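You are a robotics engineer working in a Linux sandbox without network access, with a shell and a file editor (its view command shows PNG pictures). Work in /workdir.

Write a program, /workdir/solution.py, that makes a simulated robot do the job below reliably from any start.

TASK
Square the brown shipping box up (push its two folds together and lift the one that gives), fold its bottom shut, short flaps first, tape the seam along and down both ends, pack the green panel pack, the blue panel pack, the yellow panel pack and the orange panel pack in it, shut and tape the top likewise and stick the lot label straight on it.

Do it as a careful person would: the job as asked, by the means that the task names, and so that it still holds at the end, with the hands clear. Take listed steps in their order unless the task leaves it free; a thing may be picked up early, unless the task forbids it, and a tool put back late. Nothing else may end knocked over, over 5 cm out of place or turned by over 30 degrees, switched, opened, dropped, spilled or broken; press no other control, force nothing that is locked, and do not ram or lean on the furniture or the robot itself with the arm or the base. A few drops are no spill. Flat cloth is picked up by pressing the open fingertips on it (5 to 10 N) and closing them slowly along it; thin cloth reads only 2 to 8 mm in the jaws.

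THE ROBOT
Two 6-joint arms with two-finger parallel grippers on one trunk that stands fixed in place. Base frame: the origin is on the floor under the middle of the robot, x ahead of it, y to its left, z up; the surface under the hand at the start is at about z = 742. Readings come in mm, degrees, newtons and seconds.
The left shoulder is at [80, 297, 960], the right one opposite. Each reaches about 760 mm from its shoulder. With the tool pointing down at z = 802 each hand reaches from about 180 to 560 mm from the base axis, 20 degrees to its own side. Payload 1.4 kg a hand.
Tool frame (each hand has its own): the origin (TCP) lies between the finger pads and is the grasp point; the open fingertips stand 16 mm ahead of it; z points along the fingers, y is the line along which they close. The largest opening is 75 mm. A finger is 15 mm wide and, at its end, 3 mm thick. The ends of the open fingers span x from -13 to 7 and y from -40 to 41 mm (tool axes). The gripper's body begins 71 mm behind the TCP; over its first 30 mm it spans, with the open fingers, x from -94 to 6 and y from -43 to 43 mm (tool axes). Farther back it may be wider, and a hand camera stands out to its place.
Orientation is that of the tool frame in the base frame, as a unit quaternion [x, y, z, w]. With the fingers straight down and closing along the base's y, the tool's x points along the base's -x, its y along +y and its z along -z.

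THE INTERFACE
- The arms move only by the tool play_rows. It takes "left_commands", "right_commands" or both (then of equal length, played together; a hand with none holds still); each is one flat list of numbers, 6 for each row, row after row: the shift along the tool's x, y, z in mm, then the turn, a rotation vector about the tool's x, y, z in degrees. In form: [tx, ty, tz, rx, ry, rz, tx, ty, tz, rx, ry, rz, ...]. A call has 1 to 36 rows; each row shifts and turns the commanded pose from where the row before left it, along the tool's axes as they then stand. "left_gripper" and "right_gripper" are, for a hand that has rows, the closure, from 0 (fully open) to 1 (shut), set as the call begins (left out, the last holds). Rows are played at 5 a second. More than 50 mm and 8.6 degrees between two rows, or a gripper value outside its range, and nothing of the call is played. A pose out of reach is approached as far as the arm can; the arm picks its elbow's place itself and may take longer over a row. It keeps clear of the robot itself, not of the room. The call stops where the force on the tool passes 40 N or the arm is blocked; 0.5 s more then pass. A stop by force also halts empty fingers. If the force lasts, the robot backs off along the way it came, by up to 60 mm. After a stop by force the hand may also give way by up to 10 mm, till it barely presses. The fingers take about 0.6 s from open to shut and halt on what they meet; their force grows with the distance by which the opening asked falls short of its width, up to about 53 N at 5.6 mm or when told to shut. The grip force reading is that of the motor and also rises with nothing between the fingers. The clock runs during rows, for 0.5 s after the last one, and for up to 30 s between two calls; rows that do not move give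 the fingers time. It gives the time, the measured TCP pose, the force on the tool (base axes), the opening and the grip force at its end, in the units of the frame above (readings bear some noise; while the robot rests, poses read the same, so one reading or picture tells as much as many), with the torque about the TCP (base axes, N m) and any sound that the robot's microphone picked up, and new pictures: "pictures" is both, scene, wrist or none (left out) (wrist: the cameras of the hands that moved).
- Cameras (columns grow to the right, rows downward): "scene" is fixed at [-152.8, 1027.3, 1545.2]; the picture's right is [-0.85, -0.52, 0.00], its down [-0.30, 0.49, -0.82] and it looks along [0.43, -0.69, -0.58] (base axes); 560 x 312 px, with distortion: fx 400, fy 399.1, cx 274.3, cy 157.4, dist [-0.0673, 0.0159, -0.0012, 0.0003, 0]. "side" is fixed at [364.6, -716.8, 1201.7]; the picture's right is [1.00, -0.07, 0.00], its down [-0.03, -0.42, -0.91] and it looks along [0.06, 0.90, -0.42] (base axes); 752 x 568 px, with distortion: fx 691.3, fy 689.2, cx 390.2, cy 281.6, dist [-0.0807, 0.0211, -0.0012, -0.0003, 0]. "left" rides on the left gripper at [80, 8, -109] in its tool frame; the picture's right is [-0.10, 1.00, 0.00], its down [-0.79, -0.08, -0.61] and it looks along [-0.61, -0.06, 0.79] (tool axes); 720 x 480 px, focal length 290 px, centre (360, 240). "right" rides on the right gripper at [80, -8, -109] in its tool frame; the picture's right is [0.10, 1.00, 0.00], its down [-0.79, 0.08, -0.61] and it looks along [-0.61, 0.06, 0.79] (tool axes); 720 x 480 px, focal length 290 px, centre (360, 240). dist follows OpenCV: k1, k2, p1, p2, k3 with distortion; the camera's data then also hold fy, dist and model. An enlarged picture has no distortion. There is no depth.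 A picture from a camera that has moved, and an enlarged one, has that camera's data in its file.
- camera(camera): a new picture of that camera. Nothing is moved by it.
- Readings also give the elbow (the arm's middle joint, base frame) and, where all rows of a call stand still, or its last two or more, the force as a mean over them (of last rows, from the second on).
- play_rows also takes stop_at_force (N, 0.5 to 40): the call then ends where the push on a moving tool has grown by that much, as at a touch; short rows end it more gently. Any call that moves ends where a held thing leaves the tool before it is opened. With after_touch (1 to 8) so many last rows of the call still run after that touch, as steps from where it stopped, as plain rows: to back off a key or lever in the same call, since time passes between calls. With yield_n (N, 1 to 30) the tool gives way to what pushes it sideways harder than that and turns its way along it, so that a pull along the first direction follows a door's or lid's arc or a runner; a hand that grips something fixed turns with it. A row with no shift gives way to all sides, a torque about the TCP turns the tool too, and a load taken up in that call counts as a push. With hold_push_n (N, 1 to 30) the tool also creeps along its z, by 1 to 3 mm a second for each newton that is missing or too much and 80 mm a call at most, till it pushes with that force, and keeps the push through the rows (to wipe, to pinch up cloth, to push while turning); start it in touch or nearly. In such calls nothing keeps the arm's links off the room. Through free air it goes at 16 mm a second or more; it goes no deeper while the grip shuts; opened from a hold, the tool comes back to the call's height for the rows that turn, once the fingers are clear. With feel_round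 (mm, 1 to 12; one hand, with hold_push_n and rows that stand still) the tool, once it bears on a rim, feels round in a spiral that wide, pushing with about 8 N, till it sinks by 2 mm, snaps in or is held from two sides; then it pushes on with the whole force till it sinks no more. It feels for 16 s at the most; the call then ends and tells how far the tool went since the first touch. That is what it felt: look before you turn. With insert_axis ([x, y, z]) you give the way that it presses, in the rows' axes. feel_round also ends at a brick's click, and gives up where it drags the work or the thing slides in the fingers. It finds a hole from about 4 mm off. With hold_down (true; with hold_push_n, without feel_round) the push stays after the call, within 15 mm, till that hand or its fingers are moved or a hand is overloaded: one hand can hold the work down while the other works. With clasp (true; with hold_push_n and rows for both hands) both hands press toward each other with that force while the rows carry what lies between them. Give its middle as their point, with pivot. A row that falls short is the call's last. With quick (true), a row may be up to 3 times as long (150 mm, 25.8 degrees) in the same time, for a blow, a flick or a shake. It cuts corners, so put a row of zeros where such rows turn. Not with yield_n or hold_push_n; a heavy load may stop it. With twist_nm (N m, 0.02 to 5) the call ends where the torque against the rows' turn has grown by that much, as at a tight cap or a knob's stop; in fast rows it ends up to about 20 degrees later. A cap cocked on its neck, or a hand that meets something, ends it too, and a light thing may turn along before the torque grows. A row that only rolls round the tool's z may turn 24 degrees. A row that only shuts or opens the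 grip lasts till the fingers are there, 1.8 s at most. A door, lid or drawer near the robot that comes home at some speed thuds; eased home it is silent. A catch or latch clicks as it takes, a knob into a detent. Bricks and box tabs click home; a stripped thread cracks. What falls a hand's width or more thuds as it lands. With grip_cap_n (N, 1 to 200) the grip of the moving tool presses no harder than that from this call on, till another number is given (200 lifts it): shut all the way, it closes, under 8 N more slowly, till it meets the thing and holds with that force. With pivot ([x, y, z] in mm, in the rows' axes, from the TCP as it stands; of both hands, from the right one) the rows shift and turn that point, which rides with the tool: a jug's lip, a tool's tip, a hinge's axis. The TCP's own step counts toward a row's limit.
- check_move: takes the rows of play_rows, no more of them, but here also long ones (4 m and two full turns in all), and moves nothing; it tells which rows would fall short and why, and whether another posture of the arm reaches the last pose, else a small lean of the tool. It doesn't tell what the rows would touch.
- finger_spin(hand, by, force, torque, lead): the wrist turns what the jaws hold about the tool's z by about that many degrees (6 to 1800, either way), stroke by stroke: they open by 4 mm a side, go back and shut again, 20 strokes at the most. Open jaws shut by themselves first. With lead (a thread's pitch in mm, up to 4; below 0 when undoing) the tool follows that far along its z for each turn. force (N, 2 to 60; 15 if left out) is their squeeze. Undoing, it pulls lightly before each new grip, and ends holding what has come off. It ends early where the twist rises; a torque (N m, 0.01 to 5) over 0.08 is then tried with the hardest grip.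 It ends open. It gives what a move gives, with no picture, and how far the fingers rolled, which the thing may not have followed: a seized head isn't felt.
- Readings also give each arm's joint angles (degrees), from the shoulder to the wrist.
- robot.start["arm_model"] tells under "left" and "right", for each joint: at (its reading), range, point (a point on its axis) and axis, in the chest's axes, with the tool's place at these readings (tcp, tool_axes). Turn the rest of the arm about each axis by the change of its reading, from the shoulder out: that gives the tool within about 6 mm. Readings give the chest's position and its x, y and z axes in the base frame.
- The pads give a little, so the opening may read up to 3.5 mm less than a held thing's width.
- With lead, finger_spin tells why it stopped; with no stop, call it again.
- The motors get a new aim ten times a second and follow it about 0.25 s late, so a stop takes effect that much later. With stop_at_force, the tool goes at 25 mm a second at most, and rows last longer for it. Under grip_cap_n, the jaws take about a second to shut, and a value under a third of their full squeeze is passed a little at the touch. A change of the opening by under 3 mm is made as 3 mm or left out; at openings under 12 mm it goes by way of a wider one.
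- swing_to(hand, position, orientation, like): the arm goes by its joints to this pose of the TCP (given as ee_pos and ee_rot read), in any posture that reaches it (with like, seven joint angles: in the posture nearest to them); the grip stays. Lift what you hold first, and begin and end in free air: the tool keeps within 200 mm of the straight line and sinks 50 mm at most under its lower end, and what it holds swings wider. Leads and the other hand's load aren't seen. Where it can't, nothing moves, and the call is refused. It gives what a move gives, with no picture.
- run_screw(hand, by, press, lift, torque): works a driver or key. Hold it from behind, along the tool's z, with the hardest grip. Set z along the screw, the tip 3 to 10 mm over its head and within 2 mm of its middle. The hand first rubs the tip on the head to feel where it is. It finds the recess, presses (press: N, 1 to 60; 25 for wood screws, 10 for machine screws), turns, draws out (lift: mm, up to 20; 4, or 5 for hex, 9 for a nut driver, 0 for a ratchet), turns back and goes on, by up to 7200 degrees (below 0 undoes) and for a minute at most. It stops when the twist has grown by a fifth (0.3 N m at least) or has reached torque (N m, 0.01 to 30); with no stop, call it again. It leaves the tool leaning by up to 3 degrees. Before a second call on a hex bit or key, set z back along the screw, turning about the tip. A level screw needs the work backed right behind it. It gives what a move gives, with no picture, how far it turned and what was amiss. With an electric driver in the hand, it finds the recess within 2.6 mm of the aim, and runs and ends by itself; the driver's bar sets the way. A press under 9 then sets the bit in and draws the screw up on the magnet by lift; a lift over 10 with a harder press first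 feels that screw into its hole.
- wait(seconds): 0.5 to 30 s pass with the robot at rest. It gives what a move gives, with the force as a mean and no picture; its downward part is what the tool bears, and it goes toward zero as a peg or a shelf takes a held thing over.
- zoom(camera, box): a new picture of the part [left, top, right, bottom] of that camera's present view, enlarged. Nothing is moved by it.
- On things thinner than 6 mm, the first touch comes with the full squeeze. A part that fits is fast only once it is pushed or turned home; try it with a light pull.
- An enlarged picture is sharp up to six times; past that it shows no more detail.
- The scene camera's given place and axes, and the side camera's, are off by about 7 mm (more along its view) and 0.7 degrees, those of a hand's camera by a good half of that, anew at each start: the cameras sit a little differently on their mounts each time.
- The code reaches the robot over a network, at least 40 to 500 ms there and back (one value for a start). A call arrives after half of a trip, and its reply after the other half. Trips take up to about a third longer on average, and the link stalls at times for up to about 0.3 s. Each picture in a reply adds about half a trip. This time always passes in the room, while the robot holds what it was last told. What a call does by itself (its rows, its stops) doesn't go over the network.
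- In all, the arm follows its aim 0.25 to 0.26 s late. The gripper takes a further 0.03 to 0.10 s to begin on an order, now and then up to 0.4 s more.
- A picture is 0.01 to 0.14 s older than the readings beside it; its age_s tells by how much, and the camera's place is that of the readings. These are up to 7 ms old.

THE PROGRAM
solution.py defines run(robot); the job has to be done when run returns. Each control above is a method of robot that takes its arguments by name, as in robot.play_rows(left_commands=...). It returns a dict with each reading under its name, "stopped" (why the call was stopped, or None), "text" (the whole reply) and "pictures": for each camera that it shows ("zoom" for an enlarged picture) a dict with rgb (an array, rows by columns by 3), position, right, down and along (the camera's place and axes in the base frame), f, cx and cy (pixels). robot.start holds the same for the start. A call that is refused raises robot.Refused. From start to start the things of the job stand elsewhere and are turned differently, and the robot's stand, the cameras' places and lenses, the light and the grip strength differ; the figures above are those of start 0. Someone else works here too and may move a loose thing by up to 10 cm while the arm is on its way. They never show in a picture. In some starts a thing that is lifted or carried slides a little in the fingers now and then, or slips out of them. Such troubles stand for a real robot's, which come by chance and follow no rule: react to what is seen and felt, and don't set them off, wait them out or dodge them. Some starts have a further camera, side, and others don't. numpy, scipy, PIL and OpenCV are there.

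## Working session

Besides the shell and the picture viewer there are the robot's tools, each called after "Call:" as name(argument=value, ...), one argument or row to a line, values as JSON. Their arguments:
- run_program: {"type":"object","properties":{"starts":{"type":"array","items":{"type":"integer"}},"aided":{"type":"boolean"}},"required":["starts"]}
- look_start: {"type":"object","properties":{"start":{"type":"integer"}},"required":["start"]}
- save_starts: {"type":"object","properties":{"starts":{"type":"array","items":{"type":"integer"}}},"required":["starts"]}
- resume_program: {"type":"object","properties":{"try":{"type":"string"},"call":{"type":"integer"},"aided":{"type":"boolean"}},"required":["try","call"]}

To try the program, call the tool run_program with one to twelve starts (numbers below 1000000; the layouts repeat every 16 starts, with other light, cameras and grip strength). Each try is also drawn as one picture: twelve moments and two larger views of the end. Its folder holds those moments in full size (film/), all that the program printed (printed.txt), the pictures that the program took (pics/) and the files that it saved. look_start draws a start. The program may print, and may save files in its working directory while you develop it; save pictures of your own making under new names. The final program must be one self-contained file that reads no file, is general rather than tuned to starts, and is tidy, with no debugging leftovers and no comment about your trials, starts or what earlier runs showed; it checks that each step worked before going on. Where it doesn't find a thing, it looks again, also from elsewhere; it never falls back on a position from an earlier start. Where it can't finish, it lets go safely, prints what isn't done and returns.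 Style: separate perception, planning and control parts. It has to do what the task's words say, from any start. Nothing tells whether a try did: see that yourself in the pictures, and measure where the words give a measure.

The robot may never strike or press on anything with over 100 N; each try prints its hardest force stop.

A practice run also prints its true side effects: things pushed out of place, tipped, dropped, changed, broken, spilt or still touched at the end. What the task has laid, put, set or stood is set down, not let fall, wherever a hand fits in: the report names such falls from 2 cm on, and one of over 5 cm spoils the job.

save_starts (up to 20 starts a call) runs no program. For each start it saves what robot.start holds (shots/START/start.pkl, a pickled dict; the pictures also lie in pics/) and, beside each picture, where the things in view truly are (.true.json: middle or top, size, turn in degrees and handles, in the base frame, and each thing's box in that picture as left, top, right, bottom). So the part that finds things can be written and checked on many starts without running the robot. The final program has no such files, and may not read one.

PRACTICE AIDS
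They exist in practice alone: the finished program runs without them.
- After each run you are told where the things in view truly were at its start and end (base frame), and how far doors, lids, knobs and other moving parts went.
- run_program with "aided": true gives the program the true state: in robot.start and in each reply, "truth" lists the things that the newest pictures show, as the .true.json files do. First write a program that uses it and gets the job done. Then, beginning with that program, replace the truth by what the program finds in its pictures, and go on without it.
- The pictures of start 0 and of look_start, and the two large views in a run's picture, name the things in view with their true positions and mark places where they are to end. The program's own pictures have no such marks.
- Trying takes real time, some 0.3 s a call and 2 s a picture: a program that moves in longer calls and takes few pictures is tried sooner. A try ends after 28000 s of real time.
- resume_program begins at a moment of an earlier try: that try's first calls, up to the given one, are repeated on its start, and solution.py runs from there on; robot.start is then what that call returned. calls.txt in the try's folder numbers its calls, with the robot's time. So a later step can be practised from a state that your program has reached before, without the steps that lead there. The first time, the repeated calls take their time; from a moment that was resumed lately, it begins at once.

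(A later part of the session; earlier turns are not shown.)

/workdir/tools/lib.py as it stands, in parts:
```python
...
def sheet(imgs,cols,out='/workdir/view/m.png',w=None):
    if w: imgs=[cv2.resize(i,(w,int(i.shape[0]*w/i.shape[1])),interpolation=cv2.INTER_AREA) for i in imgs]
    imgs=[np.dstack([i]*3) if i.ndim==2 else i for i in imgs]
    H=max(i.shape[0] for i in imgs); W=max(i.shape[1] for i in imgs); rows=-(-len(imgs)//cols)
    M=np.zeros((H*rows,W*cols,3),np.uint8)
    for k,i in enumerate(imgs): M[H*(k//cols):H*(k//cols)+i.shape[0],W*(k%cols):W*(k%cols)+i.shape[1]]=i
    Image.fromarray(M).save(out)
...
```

```bash
cd /workdir && cat tools/plan.py; cat tools/lib.py; cat tools/freeing.py; cat build.py
```

```text
exec(open('/workdir/tools/lib.py').read())
LAY=pickle.load(open('/workdir/tools/layouts.pkl','rb'))
def planner(k):
    l=LAY[k]; s=Scene(); p,R,half=l['card']; s.fixed=FURNITURE+[Block(Pose(p,R),2*half)]; s.table=l['table']
    for n,(p,y) in l['seen'].items(): s[n].pose=flat_pose(p,y)
    return Planner(arms_of(l['errors']),s)
def chart(s,title='',spheres=None,extra=(),res=3.6):
    im=np.full((int(720/res),int(1440/res),3),255,np.uint8); px=lambda P:np.round(np.column_stack([640-np.asarray(P)[:,1],800-np.asarray(P)[:,0]])/res).astype(np.int32)
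    cv2.fillConvexPoly(im,px(s.table),(205,235,215))
    for x in range(100,800,100): im[px([(x,0)])[0,1],::4]=120
    for y in range(-700,601,100): im[::4,px([(0,y)])[0,0]]=120 if y else 0
    for x in spheres if spheres is not None else (): cv2.circle(im,tuple(px([x])[0].tolist()),int(x[3]/res),(255,150,255),1)
    c=s.fixed[2]; cv2.polylines(im,[px(c.pose@np.array([(-28,-235,-165),(-28,235,-165)]))],False,(0,0,0),2)
    for n,t in s.items():
        for b in t.blocks() if t.pose else (): cv2.fillConvexPoly(im,cv2.convexHull(px(b.corners())),{'box':MC['card'],'tape gun':(255,0,0),'lot label':(90,90,90),**MC}[n])
    for b in extra: cv2.polylines(im,[cv2.convexHull(px(b.corners()))],True,(0,0,255),1)
    cv2.putText(im,str(title),(3,15),0,.5,(0,0,0)); return im
def why(P,motion,without=('box','tape gun',*PACK_COLOURS)):
    r=P.rate(motion); worst=(r,'reach')
    obs={'table':P.scene.fixed[:1],'trunk':P.scene.fixed[1:2],'card':P.scene.fixed[2:3],**{n:t.blocks() for n,t in P.scene.items() if n not in without and t.pose}}
    for k,st in enumerate(motion.steps):
        sp=P.spheres(motion,st)
        for n,b in obs.items():
            g=Space(b).gaps(sp); i=g.argmin(); part='fing' if i<38 else 'body' if i<53 else 'cam' if i<59 else 'load' if i<len(sp)-17 else 'wrist' if i<len(sp)-13 else 'arm'
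            worst=min(worst,(g[i],'%s/%s@%d'%(n.split()[-1],part,k)))
    return worst
SPOTS={k:{a:(Pose(*b) if isinstance(b,tuple) else b) for a,b in v.items()} for i in '01' for k,v in pickle.load(open('/workdir/tools/spots%s.pkl'%i,'rb')).items()}
# offline helpers: exec the src modules, load logs, build Views
import glob,pickle,sys,os,json,time
for _f in sorted(glob.glob('/workdir/src/*.py')): exec(compile(open(_f).read(),_f,'exec'))
np.set_printoptions(precision=1, suppress=True, linewidth=200)
from PIL import Image
def load(run,start='*'):
    return pickle.load(open(glob.glob(f'/workdir/runs/{int(run):03d}_start{start}')[0]+'/log.pkl','rb'))
def arms_of(errors):
    arms={h:Arm(h) for h in HANDS}
    for h in HANDS: arms[h].errors=np.array(errors[h],float)
    return arms
def views_of(log,arms=None):
    """{call: View} for hand pictures and their zooms"""
    arms=arms or arms_of(log[-1]['errors']); out={}; last=None
    for k,e in enumerate(log):
        if 'left_joint angles' in e: last=e
        elif last is None: last=e['read']
        for c,p in (e.get('pictures') or {}).items():
            h=c if c in HANDS else None
            if c=='zoom':
                h=[h for h in HANDS if np.linalg.norm(np.array(p['position'])-last[h+'_ee_pos'])<150]; h=h[0] if h else None
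            if h: out[(e.get('n',k),c)]=View(p,arms[h],np.array(last[h+'_joint angles'])[[0,1,3,4,5,6]],last[h+'_width'])
    for a in arms.values():
        g=[v.rgb[400:450,200:500].mean((0,1)) for (n,c),v in out.items() if v.arm is a and c!='zoom']
        if g: a.grey=np.mean(g,0)
    return out
def ortho(view,frame,xr,yr,res=.5):
    xs=np.arange(*xr,res); ys=np.arange(yr[1],yr[0],-res); X,Y=np.meshgrid(xs,ys)
    px,d=view.project(frame@np.stack([X,Y,0*X],-1)); px[d<5]=-10
    return cv2.remap(view.rgb,px.astype(np.float32),None,cv2.INTER_LINEAR)
def grid(img,xr,yr,res=.5,step=20):
    img=img.copy()
    for x in range(int(np.ceil(xr[0]/step))*step,int(xr[1]),step):
        c=int((x-xr[0])/res); img[::3,c]=(0,255,255); cv2.putText(img,str(x),(c+1,10),0,.33,(255,255,0))
    for y in range(int(np.ceil(yr[0]/step))*step,int(yr[1]),step):
        r=int((yr[1]-y)/res)-1; img[r,::3]=(0,255,255); cv2.putText(img,str(y),(0,r-1),0,.33,(255,255,0))
    return img
def sheet(imgs,cols,out='/workdir/view/m.png',w=None):
    if w: imgs=[cv2.resize(i,(w,int(i.shape[0]*w/i.shape[1])),interpolation=cv2.INTER_AREA) for i in imgs]
    imgs=[np.dstack([i]*3) if i.ndim==2 else i for i in imgs]
    H=max(i.shape[0] for i in imgs); W=max(i.shape[1] for i in imgs); rows=-(-len(imgs)//cols)
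    M=np.zeros((H*rows,W*cols,3),np.uint8)
    for k,i in enumerate(imgs): M[H*(k//cols):H*(k//cols)+i.shape[0],W*(k%cols):W*(k%cols)+i.shape[1]]=i
    Image.fromarray(M).save(out)
def triangulate(pairs):
    A=np.zeros((3,3)); b=np.zeros(3)
    for v,px in pairs:
        d=v.rays(px); P=np.eye(3)-np.outer(d,d); A+=P; b+=P@v.pose.p
    p=np.linalg.solve(A,b); return p,[round(float(np.linalg.norm(v.project(p)[0]-px)),1) for v,px in pairs]
def draw(view,shape,s,img=None,col=(255,0,255)):
    img=view.rgb.copy() if img is None else img
    for parts in shape.layers(*s.joints).values():
        for p in parts:
            px,d=view.project(s.pose@p)
            if d.min()>10: cv2.polylines(img,[cv2.convexHull(np.round(px*8).astype(np.int32))],True,col,1,cv2.LINE_AA,3)
    return img
MC=dict(table=(0,70,40),neutral=(110,110,110),green=(0,255,0),card=(200,160,110),red=(255,0,0),orange=(255,128,0),yellow=(255,255,0),blue=(0,80,255),white=(255,255,255))
def classes(v):
    im=np.zeros_like(v.rgb)
    for k,c in MC.items(): im[v.masks[k]>0]=c
    im[v.clear==0]//=3; return im
import io,zlib
class Spy: pass
def thaw(b,reading=None):
    class U(pickle.Unpickler):
        def persistent_load(s,n): return reading if n=='<reading>' else None if n[0]=='<' else globals()[n]
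    return U(io.BytesIO(zlib.decompress(b))).load()
def entry(log,n): return [e for e in log if e['n']==n][0] if n>=0 else log[n]
def job_at(log,n): e=entry(log,n); return thaw(e['job'],e)
def pics(log,lo=0,hi=9999,arms=None):
    """new-style log -> list of Views (with .n, .truth)"""
    arms=arms or job_at(log,-1).rig.arms; out=[]
    for e in log:
        for v in e['views'] if lo<=e['n']<=hi else ():
            out.append(View(dict(v['picture'],rgb=cv2.imdecode(v['picture']['rgb'],1)),arms[v['hand']],v['q'],v['opening'],v['torques'],v['screens'].astype(float))); out[-1].n=e['n']; out[-1].truth=e['truth']
    return out
def tagged(v,img=None):
    img=(v.rgb if img is None else img).copy(); cv2.putText(img,'%d %s'%(v.n,v.arm.hand[0]),(5,470),0,1,(255,255,0),2); return img
Shape.covers=()
Shape.tolerance=3
Thing.rest='flat'
exec(open('tools/plan.py').read())
for k,state,c,p,R in pickle.load(open('tools/displaced.pkl','rb')):
    P=planner(k); s=P.scene; S=SPOTS[k]
    form,pose=dict(flat=(sleeve(),s['box'].pose),tube=(sleeve(88),S['goal']@Pose(EX*S['shift'])),standing=(standing_box(UPRIGHT_RIM),at_height(S['spot'],UPRIGHT_RIM)))[state]
    s.put(form,pose); s[c].pose=Pose(p,R); hand='left' if p[1]>S['spot'].p[1] else 'right'
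    sc=P.pack_grip(s[c],hand,ANY_TILT)[1]
    if sc>-8: continue
    t=time.time()
    try:
        goal,m=P.freeing(s[c],hand); s[c].pose=goal; print(k,state,c,round(sc),'->',goal.p-p,round(P.pack_grip(s[c],hand,ANY_TILT)[1]),round(P.rate(m,space=P.over_table(c))),'%.1fs'%(time.time()-t))
    except Setback as e: print(k,state,c,round(sc),e)
#!/usr/bin/env python3
# build.py final | [RUN_START:CALL | RUN_START@STEP ...] [first=N] [last=N] [extra files]
import sys,glob,pickle,os
src=''.join(open(f).read() for f in sorted(glob.glob('/workdir/src/*.py')))
out=os.environ.get('OUT','/workdir/solution.py')
if sys.argv[1:]!=['final']:
    opt=dict(first=None,last=99); R=None; extra=''
    for a in sys.argv[1:]:
        if '=' in a: opt[a.split('=')[0]]=int(a.split('=')[1])
        elif a.endswith('.py'): extra+=open(a).read()
        else:
            run,k=a.replace('@',':').split(':'); run,_,st=run.partition('_'); d=glob.glob(f'/workdir/runs/{int(run):03d}_start{st or "*"}')[0]
            log=pickle.load(open(d+'/log.pkl','rb'))
            e=[x for x in log if (any(s.startswith(f'STEP {k} ') for s in x['say']) or x is log[-1] if '@' in a else x['n']==int(k))][0]
            R=dict(n=e['n'],truth=e['truth'],job=e['job'],step=e['step'],read={k:v for k,v in e.items() if k.startswith(('left','right','time','stopped'))})
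            print('resume',os.path.basename(d),'call',e['n'],'step',e['step'])
    src+='\nimport pickle\nRESUME=pickle.loads(%r)\nFIRST,LAST=%r,%r\n'%(pickle.dumps(R),opt['first'],opt['last'])+open('/workdir/dev/harness.py').read()+extra
compile(src,'solution.py','exec'); open(out,'w').write(src)
```

```bash
cd /workdir && ls runs/121_start227/pics/*left.png | tail -32 | xargs -n1 basename | tr '\n' ' '; python3 - <<'E'
exec(open('tools/lib.py').read())
fs=sorted(glob.glob('runs/121_start227/pics/*left.png'))[-24:]
ims=[]
for f in fs:
    im=np.array(Image.open(f).convert('RGB')); cv2.putText(im,os.path.basename(f),(5,470),0,1,(255,255,0),2); ims.append(im)
sheet(ims,4,w=400)
E
```

```text
147_left.png 166_left.png 169_left.png 174_left.png 181_left.png 197_left.png 234_left.png 240_left.png 244_left.png 250_left.png 255_left.png 262_left.png 266_left.png 274_left.png 275_left.png 278_left.png 284_left.png 288_left.png 292_left.png 301_left.png 303_left.png 312_left.png 320_left.png 324_left.png 328_left.png 333_left.png 338_left.png 346_left.png 354_left.png 359_left.png 363_left.png 367_left.png 
```

View /workdir/view/m.png

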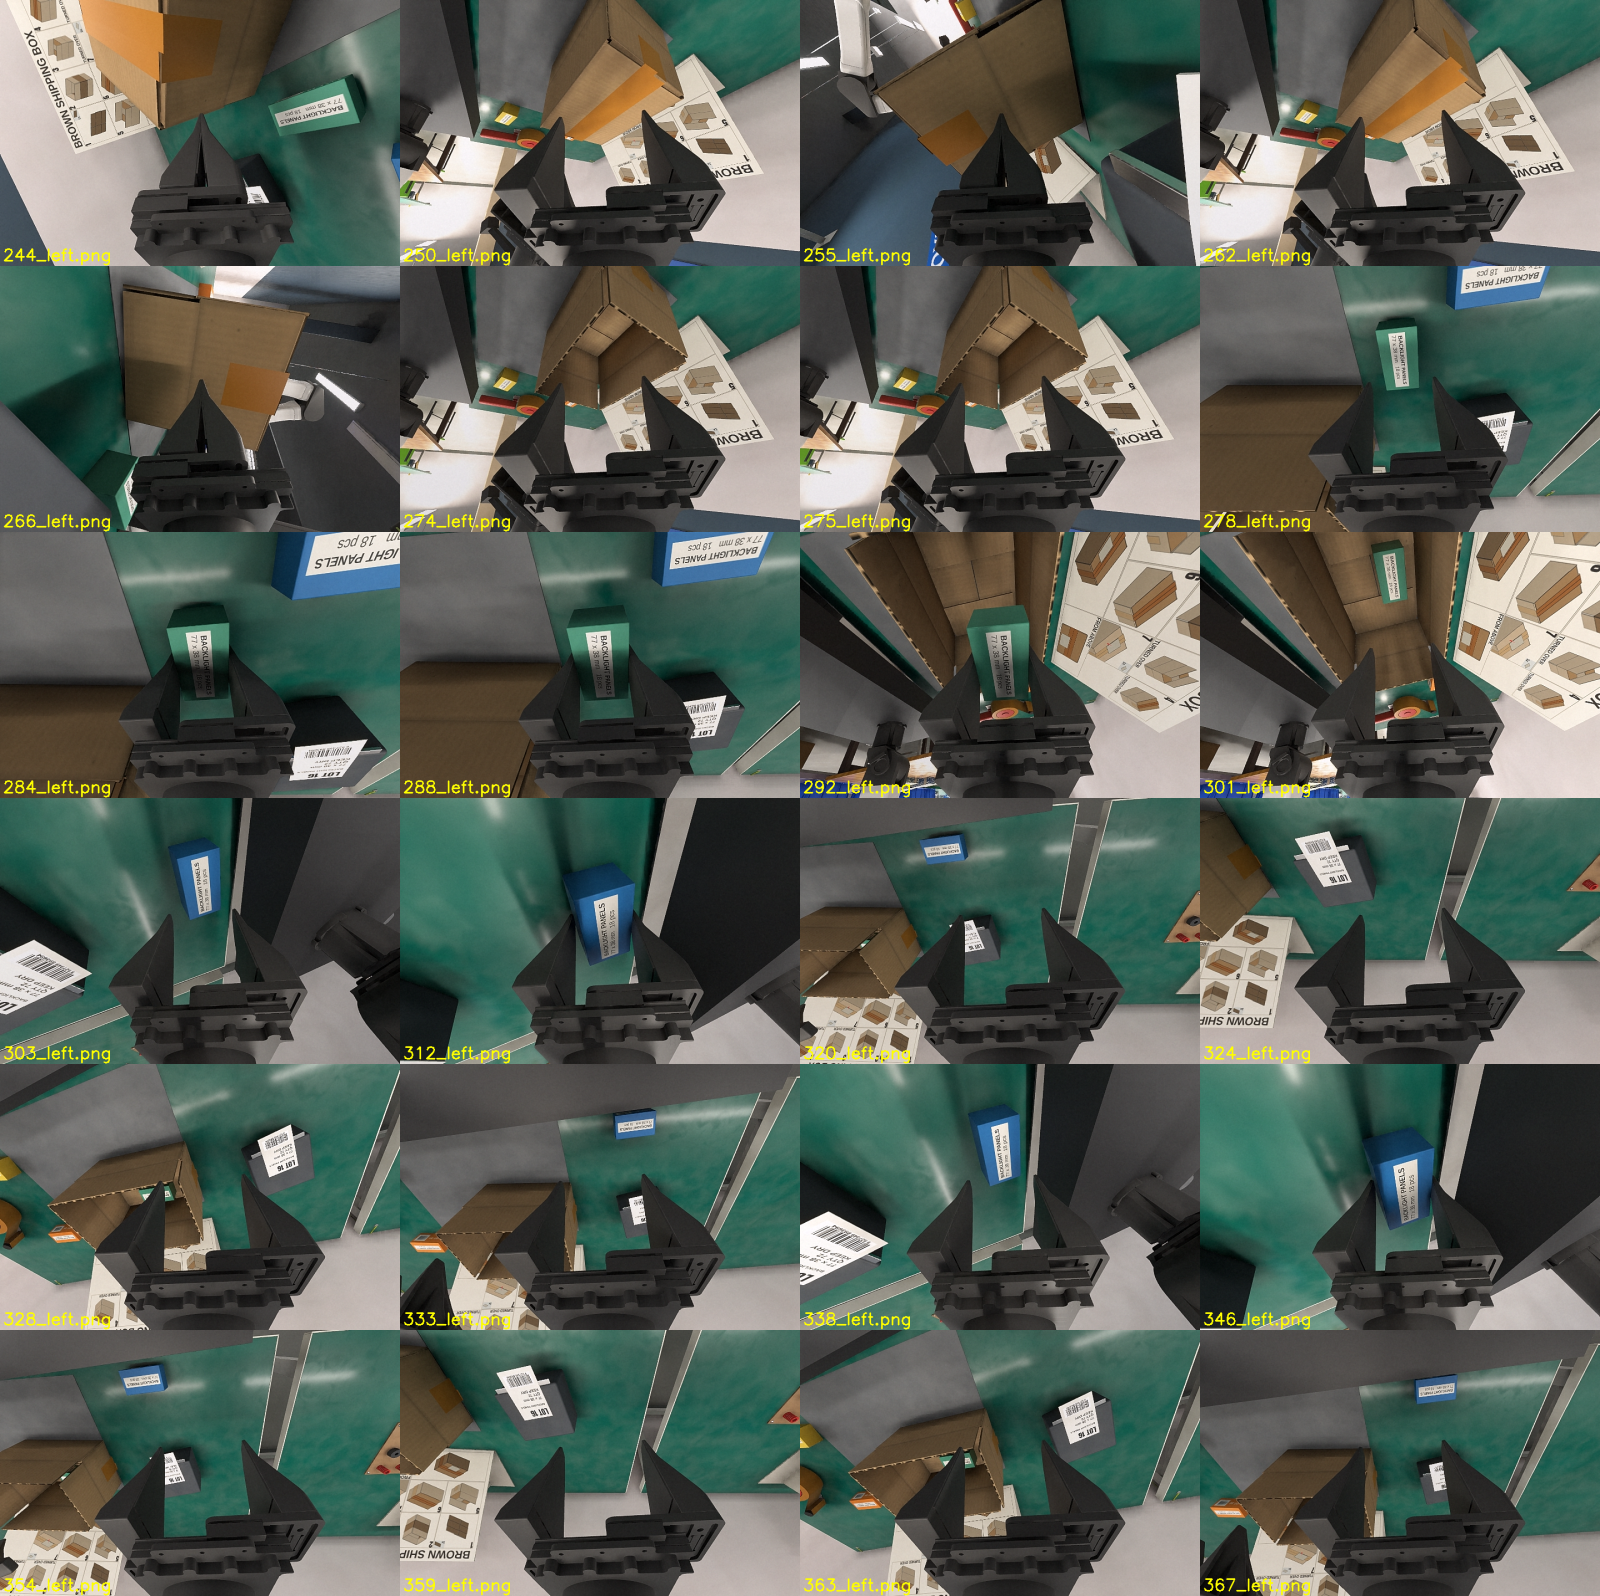

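```bash
cd /workdir && cat tools/tr.py | head -40; python3 tools/tr.py 119 211 @7 -t blue | head -60
```

```text
#!/usr/bin/env python3
# tr.py RUN START [from [to]] [-a] [-t name,name]: trace of a run (RUN 0 = dry); default only calls with news
import sys,glob,pickle,numpy as np
a=[x for x in sys.argv[1:]]; allc='-a' in a; names=[]
if '-t' in a: i=a.index('-t'); names=a[i+1].split(','); del a[i:i+2]
hands='-h' in a
a=[x for x in a if x[0]!='-']
d=glob.glob(('/tmp/dry' if int(a[0])==0 else '/workdir/runs')+f'/{int(a[0]):03d}_start{a[1]}')[0]; L=pickle.load(open(d+'/log.pkl','rb'))
def num(x,end=0):
    if x[0]!='@': return int(x)
    return next((e['n'] for e in L if any(s.startswith(f'STEP {int(x[1:])+end} ') for s in e['say'])),9999)
lo=num(a[2]) if len(a)>2 else 0; hi=num(a[3],1) if len(a)>3 else 9999
def box(T):
    if 'box' not in T: return ''
    g=lambda n:'%.0f'%T['box '+n]['now'] if 'box '+n in T else '?'
    b=T['box']; o='box(%.0f,%.0f,%.0f)y%.0f t%.0f'%(*b['centre'],b['yaw'],b['tilt'])
    if 'box back wall' in T and b['tilt']>45: o='mid(%.0f,%.0f,%.0f)y%.0f t%.0f'%(*(np.add(b['centre'],T['box back wall']['centre'])/2),b['yaw'],b['tilt'])
    return o+' w'+g('right wall')+' B'+'/'.join(g(s+' bottom flap') for s in('left','right','front','back'))+' T'+'/'.join(g(s+' top flap') for s in('left','right','front','back'))
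def thing(T,n): return ' '.join('%s(%.0f,%.0f,%.0f)y%.0f t%.0f'%(n,*(t.get('handles') or [t['centre']])[0],t['yaw'],t['tilt']) for k,t in T.items() if n in k and 'yaw' in t and 'centre' in t)
last=None
_p=print; _n=[0]
def print(*x):
    _n[0]+=1
    if _n[0]>70: _p('...'); sys.exit()
    _p(' '.join(map(str,x))[:190])
for e in L:
    if not lo<=e['n']<=hi: continue
    st=' '.join(box(e['truth']) if n=='box' else thing(e['truth'],n) for n in names or ['box'])
    snd=[f'{k}:{str(v)[:70]}' for k,v in e.items() if 'sound' in k or 'reach' in k or k=='stopped' and v]
    say=[s for s in e['say'] if allc or not s.startswith('need look')]
    if allc or st!=last or snd or say or e.get('cpu',0)>8:
        h=' '.join('%s%s F%s w%s'%(k[0],np.round(e[k+'_ee_pos']).astype(int).tolist(),np.round(e[k+'_force']).astype(int).tolist(),e[k+'_width']) for k in('left','right') if k+'_commands' in e['args']).replace(', ',',') if hands else ''
        print(e['n'],'%.0fs'%e.get('time',0),'>'.join(e['where'][-3:]),''.join(k[0].upper() for k in e['args'] if 'commands' in k),'cpu%.0f'%e['cpu'] if e.get('cpu',0)>2 else '',h,st if st!=last else '',*snd)
        if say: print('      ',' | '.join(s.replace('overshoot ','ov ') for s in say)) if len(say)<3 else [print('      ',s) for s in say]
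    last=st
351 794s pack>put_in    blue(208,236,760)y-90 t0
       STEP 7 pack the blue panel pack | need grip the blue panel pack -0.54
354 802s move_pack>take_pack>take    
       see blue [203.  237.5 780.4] 90.2 [] share 1.0 doubt 1.12
358 808s take_pack>take>settle L   blue(207,236,760)y-90 t0
359 809s take_pack>take>settle L   blue(206,236,760)y-91 t0
360 811s take_pack>take>grip L   blue(204,236,761)y-91 t2
362 812s take_pack>take>check_load    
       load True [-4.7 -1.3 -4.2]
363 815s move_pack>take_pack>take L   blue(215,236,797)y-88 t13
       need put the blue panel pack aside 20.0
364 816s set_down>go>travel L   blue(252,255,797)y-101 t12
366 817s move_pack>set_down>check_load    
       load True [ 1.7 -2.  -0.5]
367 820s put_in>move_pack>set_down L   blue(237,265,766)y-101 t12
368 821s put_in>move_pack>set_down L   blue(236,265,764)y-103 t12
370 823s let_lie>release>grip L   blue(230,266,761)y-103 t4
371 825s move_pack>set_down>let_lie L   blue(231,266,760)y-103 t0
373 826s move_pack>set_down>let_lie    
       see blue [226.5 267.5 780.4] 77.1 [] share 1.0 doubt 1.05 | need grip the blue panel pack 6.14
376 828s put_in>take_pack>take    
       see blue [227.9 266.6 780.5] 77.3 [] share 1.0 doubt 1.18
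383 840s take_pack>take>grip L   blue(231,266,760)y-102 t0
385 841s take_pack>take>check_load    
       load True [-4.3  0.1 -4.9]
386 843s put_in>take_pack>take L   blue(225,266,817)y-103 t0
387 846s face>go>travel R   blue(225,266,818)y-103 t0
389 846s put_in>see_box>watch_box    
       see box [397.5 -49.9 842.2] -95.2 [-1.3 -2.5 -2.6  0.2  0.1] share 0.98 doubt 1.32
391 848s put_in>way_in>check_load    
       load True [-4.1  0.2 -5. ] | need reach into the box 20.0
393 859s put_in>go>travel L   blue(387,-60,986)y83 t17
394 860s put_in>go>travel L   blue(373,-43,959)y83 t15
396 861s put_in>way_in>check_load    
       load True [-4.8  0.3 -4.5] | need reach into the box 20.0
397 865s pack>put_in L   blue(368,-40,818)y85 t6
398 866s pack>put_in>settle L   blue(370,-43,812)y85 t6
399 867s pack>put_in>settle L   blue(369,-42,812)y85 t7
400 868s pack>put_in L   blue(368,-39,783)y85 t7
401 870s pack>put_in L   blue(369,-39,776)y85 t6
402 871s put_in>release>shift L   blue(369,-39,773)y85 t6
403 872s put_in>release>grip L   blue(367,-40,768)y84 t3
406 877s pack>put_in    
       STEP 8 pack the yellow panel pack | need grip the yellow panel pack 9.75
410 882s put_in>take_pack>take    
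       see yellow [ 228.4 -402.   780.1] 73.3 [] share 1.0 doubt 1.18
420 898s put_in>take_pack>take    
       see yellow [ 319.7 -415.7  778.4] 22.3 [] share 1.0 doubt 1.18 | PRINT Trying again: the grip on the yellow panel pack missed.
421 901s recover LR   
       need grip the yellow panel pack 20.0
424 904s put_in>take_pack>take    
       see yellow [ 320.3 -415.4  779.7] 22.6 [] share 1.0 doubt 1.2
430 913s take_pack>take>check_load    
       load True [-6.5 -0.2 -3.1]
434 919s put_in>see_box>watch_box    
       see box [397.  -51.2 843.2] -95.5 [-0.6 -3.6 -1.7 -1.   0.7] share 0.97 doubt 1.37
436 920s put_in>way_in>check_load    
       load True [-6.8 -0.2 -2.6] | need reach into the box 20.0
440 930s put_in>way_in>check_load    
       load True [-8.6 -0.4 -1.2] | need reach into the box 20.0
```

```bash
cd /workdir && python3 tools/tr.py 110 195 @7 -t blue | head -40; cat src/25_things.py | sed -n 1,150p
```

```text
363 790s pack>put_in    blue(208,236,760)y-90 t0
       STEP 7 pack the blue panel pack | need grip the blue panel pack -0.31
366 798s move_pack>take_pack>take    
       see blue [203.4 238.1 780.6] 90.1 [] share 1.0 doubt 1.12
370 803s take_pack>take>settle L   blue(207,236,760)y-90 t0
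371 806s take_pack>take>grip L   blue(205,237,760)y-91 t1
373 807s take_pack>take>check_load    
       load True [-5.2 -0.5 -5.1]
374 809s move_pack>take_pack>take L   blue(216,236,791)y-90 t7
       need put the blue panel pack aside 20.0
375 811s set_down>go>travel L   blue(277,317,792)y-84 t6
377 812s move_pack>set_down>check_load    
       load True [ 0.4 -2.9  0.7]
378 814s put_in>move_pack>set_down L   blue(260,320,762)y-85 t6
381 818s let_lie>release>grip L   blue(258,320,760)y-85 t0
384 820s move_pack>set_down>let_lie    
       see blue [253.5 321.2 780.5] 94.9 [] share 1.0 doubt 1.09 | need grip the blue panel pack 20.0
387 828s put_in>take_pack>take    
       see blue [255.  318.8 780.4] 95.1 [] share 1.0 doubt 1.16
393 839s take_pack>take>grip L   blue(257,320,760)y-85 t0
395 840s take_pack>take>check_load    
       load True [ 3.9 -0.1 -3.9]
396 842s put_in>take_pack>take L   blue(254,320,813)y-85 t0
399 846s put_in>see_box>watch_box    
       see box [392.1 -48.6 843.4] -98.1 [-0.6  1.3 -3.8  2.7  1.6] share 0.95 doubt 1.21
401 847s put_in>way_in>check_load    
       load True [ 3.9 -0.1 -4.4] | need reach into the box 20.0
403 856s put_in>go>travel L   blue(369,-43,958)y-100 t14
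405 857s put_in>way_in>check_load    
       load True [ 4.6 -0.1 -3.6] | need reach into the box 20.0
406 861s pack>put_in L   blue(366,-40,816)y-98 t7
407 862s pack>put_in>settle L   blue(365,-39,814)y-98 t8
408 863s pack>put_in L   blue(367,-41,786)y-98 t8
409 864s pack>put_in L   blue(367,-41,774)y-98 t7
410 865s put_in>release>shift L   blue(366,-41,772)y-98 t7
411 867s put_in>release>grip L   blue(364,-42,768)y-98 t3
412 870s pack>put_in L   blue(363,-41,768)y-99 t3
414 871s pack>put_in    
       STEP 8 pack the yellow panel pack | need grip the yellow panel pack 9.47
418 877s put_in>take_pack>take    
# ======================================================================================
# The things of the job
# ======================================================================================

# The flat or lying box has its frame on the mat under the middle of the lower long wall, the standing box in the
# middle of its upper rim; x runs along the long walls to the robot's right.
HALF_LENGTH, HALF_WIDTH, WALL, FLAP, BOARD = 113.0, 78.0, 101.0, 76.0, 3.5
LONG_WALL, SHORT_WALL, HALF_SLEEVE = 220.0, 150.0, WALL / 2 + FLAP
SHORT_HINGE, LONG_HINGE = 111.5, 76.5
UPRIGHT_RIM, UPTURNED_RIM = MAT_Z + WALL + 1, MAT_Z + WALL + FLAP
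PACK_COLOURS = ('green', 'blue', 'yellow', 'orange')
MOVABLE = ('tape gun', *PACK_COLOURS)
PACK_SIZES = ((82, 46, 40), (82, 40, 46), (46, 40, 82))      # as it lies, fallen on its side, standing on end
LABEL_SIZE, LABEL_Z = (60, 90, 0), 815.0      # the label's y runs from its free end into the feeder
LABEL_PINCH = vec(0, -35, 0)
GUN_Z = 769.0       # the gun's frame lies in the middle of its handle, with x toward its nose
GUN_RESTS = {'flat': (0, 0, 0), 'overturned': (180, 3.5, -8), 'standing': (-90, 21.5, 3)}       # the handle's roll, slope and rise
GUN_HUB, GUN_ROLLER = vec(130, 27, 0), vec(231, -32, 0)
CARD_LEAN, CARD_WIDTH, CARD_HEIGHT = 31.0, 440.0, 330.0


def title(name):
    return name + ' panel pack' * (name in PACK_COLOURS)


def cuboid(size, centre=(0, 0, 0)):
    return np.array(list(itertools.product((-.5, .5), repeat=3))) * size + centre


def disc(radius, centre):
    return np.array([radius * level(a) for a in range(0, 360, 20)]) + centre


class Block:
    """A box-shaped obstacle."""

    def __init__(self, pose, size, centre=(0, 0, 0)):
        self.pose, self.half = pose @ Pose(centre), np.asarray(size, float) / 2

    def corners(self):
        return self.pose @ cuboid(2 * self.half)


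class Shape:
    """How a thing looks, to within `tolerance`: `layers(*joints)` gives its convex parts for each colour; `covers` may hide them."""

    def __init__(self, layers, joints=(), spreads=(), covers=(), tolerance=3):
        self.layers, self.covers, self.tolerance = layers if callable(layers) else partial(dict, layers), covers, tolerance
        self.joints, self.spreads = np.array(joints, float), np.array(spreads, float)


def sleeve_layers(angle):
    wall = cuboid((LONG_WALL + BOARD * sind(angle), 2 * HALF_SLEEVE, BOARD), (0, 0, BOARD / 2))
    return {'card': [np.vstack([wall, wall + SHORT_WALL * vec(cosd(angle), 0, sind(angle)) + EZ * BOARD])]}


def box_layers(depth, shear, *flaps):
    """The standing box with this shear and these angles of its left, right, near and far flaps."""
    parts = [cuboid((LONG_WALL + BOARD, SHORT_WALL + 2 * BOARD, depth), (0, 0, -depth / 2))]
    for inward, angle in zip((EX, -EX, EY, -EY), flaps):
        width, hinge = (SHORT_WALL, -inward * LONG_WALL / 2 - EZ * 4) if inward[0] else (LONG_WALL, -inward * LONG_HINGE)
        frame = Pose(hinge, axes(EZ * cosd(angle) + inward * sind(angle), np.cross(EZ, inward)))
        parts.append(frame @ cuboid((width - 6, BOARD, FLAP), (0, 0, FLAP / 2)))
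    return {'card': [part + np.outer(part[:, 1], (sind(shear), cosd(shear) - 1, 0)) for part in parts]}


class Thing:
    """A loose thing: how it looks and lies, its bulk as blocks and as spheres in its own frame, and where it is."""

    def __init__(self, name, shape, z, yaws, bulk, spheres=None, weight=0, centre=(0, 0, 0), variants=(), rest=None):
        self.name, self.shape, self.z, self.yaws, self.bulk, self.rest = name, shape, z, yaws, bulk, rest
        self.spheres, self.weight, self.centre, self.variants = spheres, weight, centre, variants
        self.size, self.pose, self.source, self.joints = vec(*bulk[0][0]), None, None, shape.joints

    def blocks(self, pose=None):
        return [Block(pose or self.pose, size, centre) for size, centre in self.bulk]


def placed_spheres(pose, spheres):
    return np.column_stack([pose @ spheres[:, :3], spheres[:, 3]])


def sleeve(angle=2.0, spread=40):
    """The box lying on a long wall, its end walls raised by this angle."""
    lean, height = SHORT_WALL * cosd(angle), SHORT_WALL * sind(angle) + 2 * BOARD
    bulk = [((LONG_WALL + abs(lean) + 2 * BOARD, 2 * HALF_SLEEVE, height), (lean / 2, 0, height / 2))]
    return Thing('box', Shape(sleeve_layers, [angle], [spread]), MAT_Z, range(-135, -44, 5), bulk,
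                 variants=[partial(sleeve, other) for other in (2, 30, 60, 90) if spread])


def standing_box(rim, short=0, long=0, spread=25, variants=None):
    """The box standing with its upper rim at this height and its upper flaps folded in by these angles."""
    depth, above = rim - MAT_Z, FLAP * cosd(min(short, long)) + 1
    shape = Shape(partial(box_layers, depth), [0, short, short, long, long], [3] + [spread] * 4)
    bulk = [((2 * HALF_LENGTH, 2 * HALF_WIDTH, depth + above), (0, 0, (above - depth) / 2))]
    return Thing('box', shape, rim, range(-160, 20, 6), bulk,
                 variants=variants or [partial(standing_box, rim, *flaps) for flaps in ((0, 0), (70, 48), (90, 90))])


def pack(colour, size=PACK_SIZES[0]):
    """A pack about the middle of its top; the green one stands out from the table by its label, or else by its lighter top."""
    length, width, height = size
    body, label = [cuboid(size, (0, 0, -height / 2))], [cuboid((73, 19, 0))]
    if size == PACK_SIZES[0]:
        layers = {'label on green': label} if colour == 'green' else {colour: body, 'neutral': label}
    else:
        layers = {colour: [cuboid((length, width, 0))] if colour == 'green' else body}
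    centres = np.vstack([cuboid(vec(*size) - 22), cuboid((0, width - 22, height - 22))[:4]]) - EZ * height / 2
    return Thing(colour, Shape(layers), TABLE_Z + height, range(0, 180, 10), [(size, (0, 0, -height / 2))],
                 np.column_stack([centres, [14] * 12]), .8, (0, 0, -height / 2),
                 [partial(pack, colour, other) for other in PACK_SIZES if other != size])


def tape_gun(rest='flat'):
    """The gun lying flat on its side plate, overturned with that plate hiding part of it, or standing on its roll and tail."""
    roll, slope, rise = GUN_RESTS[rest]
    frame = Pose(R=turn(EY, -slope) @ turn(EX, roll))
    handle = frame @ (np.vstack([cuboid((126, 21, 22)), cuboid((119, 14, 30))]) + EX * 5.5)
    hub, tape = frame @ disc(36, GUN_HUB + EZ * 24), frame @ np.vstack([disc(52, GUN_HUB + EZ * z) for z in (-24, 24)])
    plate = frame @ np.array([(44, -22, -27), (44, 42, -27), (162, 42, -27), (246, -38, -27)])
    shape = (Shape({'red': [handle, hub]}) if rest == 'flat'
             else Shape({'red behind roll': [handle], 'orange': [tape]}, covers=[plate], tolerance=6))
    bulk = [((130, 24, 44), (5, 0, -7)), ((40, 56, 30), (55, 4, -14)), ((108, 108, 58), GUN_HUB), ((62, 70, 56), (214, -10, -1))]
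    spheres = ([(x, 0, 0, 18) for x in (-45, -20, 5, 30, 55)] + [(x, y, z, 16) for x, y in ((200, -10), (232, -28)) for z in (-16, 0, 16)]
               + [(*(GUN_HUB + 30 * level(a) + EZ * z), 24) for a in range(0, 360, 60) for z in (-8, 8)])
    return Thing('tape gun', shape, GUN_Z + rise, range(0, 360, 6),
                 [(np.abs(turn(EX, roll)) @ size, frame @ centre) for size, centre in bulk], placed_spheres(frame, np.array(spheres, float)),
                 4.4, frame @ (102, 15, -2), [partial(tape_gun, other) for other in GUN_RESTS if other != rest], rest)


def handle_layers(slope, rise):
    bar = np.array([(x, 13.5 * cosd(a), 13.5 * sind(a)) for x in (-56, 44) for a in range(0, 360, 45)])
    return {'red behind roll': [Pose(EZ * rise, turn(EY, -slope)) @ bar]}


def leaning_gun(slope=10, rise=0):
    """The gun leaning on something, known only by its handle."""
    bulk = [((130, 26, 44), (5, 0, -7)), ((40, 60, 70), (60, 0, 8)), ((150, 70, 110), (155, 0, 28))]
    spheres = [(x, 0, 0, 18) for x in (-45, -20, 5, 30, 55)] + [(x, y, 20, 45) for x in (115, 190) for y in (-35, 35)]
    return Thing('tape gun', Shape(handle_layers, (slope, rise), (10, 8), tolerance=7), GUN_Z, range(0, 360, 6), bulk,
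                 np.array(spheres, float), 4.4, (95, 0, 20), [partial(tape_gun, rest) for rest in GUN_RESTS], 'leaning')


def lot_label():
    """The label, with the feeder that it lies on as part of its bulk."""
    return Thing('lot label', Shape({'white': [cuboid(LABEL_SIZE)]}), LABEL_Z, range(-180, 0, 10),
                 [((122, 120, 75), (0, 38, -38)), ((60, 90, 2), (0, 0, 0))],
                 np.array([(x, y, -4, 17) for x in (-15, 15) for y in (-28, 0, 28)], float))
```

```bash
cd /workdir && cat dev/harness.py; sed -n 255,320p src/55_strokes.py; grep -n "FURNITURE" src/*.py | head; df -h /workdir | tail -1; du -sh runs; nproc
```

```text
# ---------------------------------------------------------------- development harness
import pickle, time, traceback, io, sys, zlib
np.set_printoptions(precision=1, suppress=True, linewidth=200)
class _P(pickle.Pickler):
    def persistent_id(s,o):
        if isinstance(o,Spy): return '<robot>'
        if isinstance(o,dict) and 'left_ee_pos' in o: return '<reading>'
        if isinstance(o,View): return '<view>'
        n=getattr(o,'__name__',None) if callable(o) else None
        return n if n and globals().get(n) is o else None
def freeze(o):
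    f=io.BytesIO(); _P(f).dump(o); return zlib.compress(f.getvalue())
def thaw(b,spy=None,reading=None):
    class U(pickle.Unpickler):
        def persistent_load(s,n): return spy if n=='<robot>' else reading if n=='<reading>' else None if n=='<view>' else globals()[n]
    return U(io.BytesIO(zlib.decompress(b))).load()
Shape.covers=(); Shape.tolerance=3; Thing.rest='flat'
class Spy:
    def __init__(s,robot):
        s.r=robot; s.start=robot.start; s.Refused=robot.Refused; s.n=0; s.log=[]; s.truth={}; s.cpu=time.process_time(); s.job=None
        if RESUME: s.n=RESUME['n']; s.truth=RESUME['truth']
        s.note(robot.start,'start',{})
    def note(s,r,what,kw):
        for t in r.get('truth') or []:
            k=t['name'].replace('brown shipping ','')
            if s.truth.get(k)!=t: s.truth[k]=t
        e={k:v for k,v in {**(s.job.rig.reading if s.job and what in('camera','zoom') else {}),**r}.items() if k not in('truth','pictures','text','arm_model') and 'chest' not in k}
        f=sys._getframe(); where=[]
        while f:
            if f.f_globals is globals() and f.f_code.co_name not in("note","call","f","run",'persist','play','follow','move','sweep','<lambda>','w','<module>','<listcomp>'): where.append(f.f_code.co_name)
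            f=f.f_back
        e.update(n=s.n,what=what,truth=dict(s.truth),fresh=[t['name'].replace('brown shipping ','') for t in r.get('truth') or []],args={k:(len(v)//6 if 'commands' in k else v) for k,v in kw.items()},where=where[::-1],say=[],views=[])
        s.log.append(e)
    def snap(s):
        if s.job: s.log[-1].update(job=freeze(s.job),step=s.step)
    def __getattr__(s,name):
        def f(**kw):
            cpu=time.process_time()-s.cpu
            if 'job' not in s.log[-1]: s.snap()
            r=getattr(s.r,name)(**kw); s.n+=1; s.note(r,name,kw); s.log[-1]['cpu']=cpu; s.cpu=time.process_time()
            return r
        return f
def say(*a): SPY.log[-1]['say'].append(' '.join(str(round(x,2) if isinstance(x,float) else x) for x in a))
def _tap(owner,name,after):
    old=owner[name] if isinstance(owner,dict) else getattr(owner,name)
    def w(*a,**k):
        r=old(*a,**k); after(r,*a,**k); return r
    owner.__setitem__(name,w) if isinstance(owner,dict) else setattr(owner,name,w)
def _keep(r,v,picture,arm,q,opening,torques=0,screens=()):
    if type(SPY.r).__name__=='Mock': return
    jpg=cv2.imencode('.jpg',v.rgb,[cv2.IMWRITE_JPEG_QUALITY,93,cv2.IMWRITE_JPEG_SAMPLING_FACTOR,cv2.IMWRITE_JPEG_SAMPLING_FACTOR_444])[1]
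    SPY.log[-1]['views'].append(dict(picture=dict(picture,rgb=jpg),hand=arm.hand,q=q,opening=opening,torques=torques,screens=np.float32(screens)))
def _print(*a): say('PRINT',*a); sys.stdout.write('[%d] %s\n'%(SPY.n,' '.join(map(str,a))[:130]))
def run(robot):
    global SPY, print
    SPY=spy=Spy(robot); print=_print
    _tap(View,'__init__',_keep)
    if robot.start.get('truth'): _tap(Rig,'look',lambda r,*a:spy.step and spy.camera(camera='scene'))
    _tap(globals(),'recognise',lambda r,t,*a,**k:say('see',t.name,*((r[1].pose.p,round(r[1].pose.yaw,1),r[1].joints,'share',float(r[1].share),'doubt',float(r[1].doubt)) if r else('NOT FOUND',))))
    _tap(globals(),'fit_shape',lambda r,*a,**k:sys._getframe(2).f_code.co_name.startswith(('confirm','check')) and say('conf',r.pose.p,round(r.pose.yaw,1),r.joints,'share',float(r.share),'doubt',float(r.doubt)))
    _tap(globals(),'need',lambda r,c,score,what,*a:say('need',what,float(score)))
    _tap(Rig,'overshoot',lambda r,g,h:say('overshoot',h,float(r)))
    _tap(Worker,'check_load',lambda r,w,h:say('load',r,w.rig.loads[h].grip.p))
    job=thaw(RESUME['job'],spy,dict(RESUME['read'],text='')) if RESUME else Job(spy)
    job.rig.last=dict.fromkeys(HANDS); spy.job=job; steps=job.steps(); spy.step=FIRST if FIRST is not None else RESUME['step'] if RESUME else 0
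    try:
        if 'main' in globals(): return main(job)
        while spy.step<min(len(steps),LAST+1):
            say('STEP',spy.step,steps[spy.step][0]); spy.snap()
            job.persist(steps[spy.step][1]); spy.step+=1
        spy.snap()
        print('reached step',spy.step,'t',job.rig.reading['time'])
    except Exception as e:
        say(traceback.format_exc()[-1500:] if not isinstance(e,Failure) else '')
        print('EXC step',spy.step,repr(e)[:100]); print([f'{f.name}:{f.lineno}' for f in traceback.extract_tb(e.__traceback__)][-5:])
        if type(robot).__name__=='Mock' and not isinstance(e,Failure): raise
    finally:
        if 'job' not in spy.log[-1]: spy.snap()
        pickle.dump(spy.log,open('log.pkl','wb'))
def peek(cam='scene',at=(420,-10,880),half=85):
    p=SPY.camera(camera=cam)['pictures'][cam]
    d=np.array(at)-p['position']; z=d@p['along']; c=p['cx']+p['f']*(d@p['right'])/z; r=p['cy']+p['f']*(d@p['down'])/z
    h=p['f']*half*3/z
    H,W=p["rgb"].shape[:2]
    try: SPY.zoom(camera=cam,box=[max(0,int(c-h)),max(0,int(r-h*.8)),min(W,int(c+h)),min(H,int(r+h*.8))])
    except Exception: pass
def slow(rows,**k):
    global ROWS_PER_CALL
    ROWS_PER_CALL=rows
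    _tap(Rig,'call',lambda r,*a,**kk:peek(**k))


def squared(grip):
    """What a grip that leans sideways becomes when the fingers shut hard."""
    return Pose(grip.p, axes(grip.R[:, 2] * (1, 0, 1), grip.R[:, 0] * EX))


def righting_path():
    """The tool's way, in the overturned gun's frame, as it lifts the tail till the gun hangs and then lays it down on its other side."""
    def at(x, z, pitch):
        return Pose(TAIL_GRIP.p + (x, 0, z), turn(EY, pitch) @ TAIL_GRIP.R)
    return [at(0, 262, 15), at(0, 262, 40)] + [at(300 * sind(a) - 30, 268 * cosd(a) + 29 * sind(a) - 21, 40 * cosd(a)) for a in range(15, 91, 15)]


def pack_grips(thing, hand, tilts):
    """Ways to hold a pack across its width, as tool poses in its frame; a tilt takes the fingers farther out or in."""
    out = outward(hand, thing.pose.p) @ thing.pose.R
    slopes = dict.fromkeys(tuple(np.clip(out * np.tan(np.radians(tilt)), (-1.2, -aside, 0), (1.2, aside, 0)))
                           for aside in (.2, .4) for tilt in tilts)
    return [Pose((way * 4, 0, -4), axes(slope - EZ, way * EX)) for slope in slopes for way in (1, -1)]


def upended(thing):
    return thing.size[2] > thing.size[0]


def pushing_path(point, normal, distance, R):
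    """The shut fingertips' way down behind a point, on along a level direction and up again."""
    start, end = touch(point, normal, R, 0, 7), touch(point + normal * distance, normal, R, 0, 7)
    return [start.moved(EZ * 45), start, touch(point + normal * distance, normal, R, .7), end, end.moved(EZ * 45)]


def nudging_path(thing, way, distance, R):
    """A push along one of a pack's axes: low, so that it slides, or high to lay it flat."""
    depth = 20 if upended(thing) else thing.size[2] - 14
    return pushing_path(thing.pose @ (-way * thing.size / 2 - EZ * depth), thing.pose.R @ way, distance, R)


def withdrawn(tool, height):
    """A tool pose raised in the plane of its fingers, so that they keep off what lies between them."""
    return tool.moved(height * (EZ - tool.R[:, 1] * tool.R[2, 1]))


def packing_path(box, hand, load, slot, tilt, apex):
    """The tool's way in between the upright flaps and down till the pack stands in its slot, leaning to an apex over the box's middle."""
    def holding(R, x, y, z):
        corners = (load.grip.inv() @ cuboid(*load.thing.bulk[0])) @ (box.R @ R).T
        return at_height(Pose(box @ (x, y, 0) - corners.mean(0), box.R @ R), z - corners[:, 2].min())
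    (x, y, floor), inward, rim = slot, SIDE[hand] * EX, box.p[2]
    entering, upright = lean(inward + EY * .6, tilt, -inward), axes((x, y, -apex), -inward)
    return [holding(entering, x / 2, y * .7, rim + FLAP + 8), holding(Pose(R=upright).blend(Pose(R=entering), .25).R, x, y * .9, rim - 20),
            holding(upright, x, y, max(rim - 55, floor + 10)), holding(upright, x, y, floor + 8), holding(upright, x, y, floor - 3)]


def label_grip(bearing, way, tilt=0):
    """The tool in the label's frame, pinching its free end from this bearing."""
    toward = level(90 - bearing)
    z = toward * cosd(tilt) - EZ * sind(tilt)
    return Pose(LABEL_PINCH - EX * .4 * bearing - z * 8, axes(z, way * np.cross(EZ, toward)))


def backed(tool, distance, up=0):
    """A tool pose drawn back on the level."""
    return tool.moved(EZ * up - unit(tool.R[:, 2] * (1, 1, 0)) * distance)


src/47_scene.py:6:FURNITURE = [Block(Pose((500, 0, TABLE_Z - 100)), (1400, 2400, 200)), Block(Pose((0, 0, 826)), (338, 880, 82))]
src/47_scene.py:15:        self.fixed, self.table = FURNITURE + NOT_YET_SEEN, None
src/90_job.py:41:        self.scene.fixed = FURNITURE + [find_card(self.calibrate()), NOT_YET_SEEN[1]]
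/dev/vda        252G   33G   49G  40% /
29G	runs
2
```

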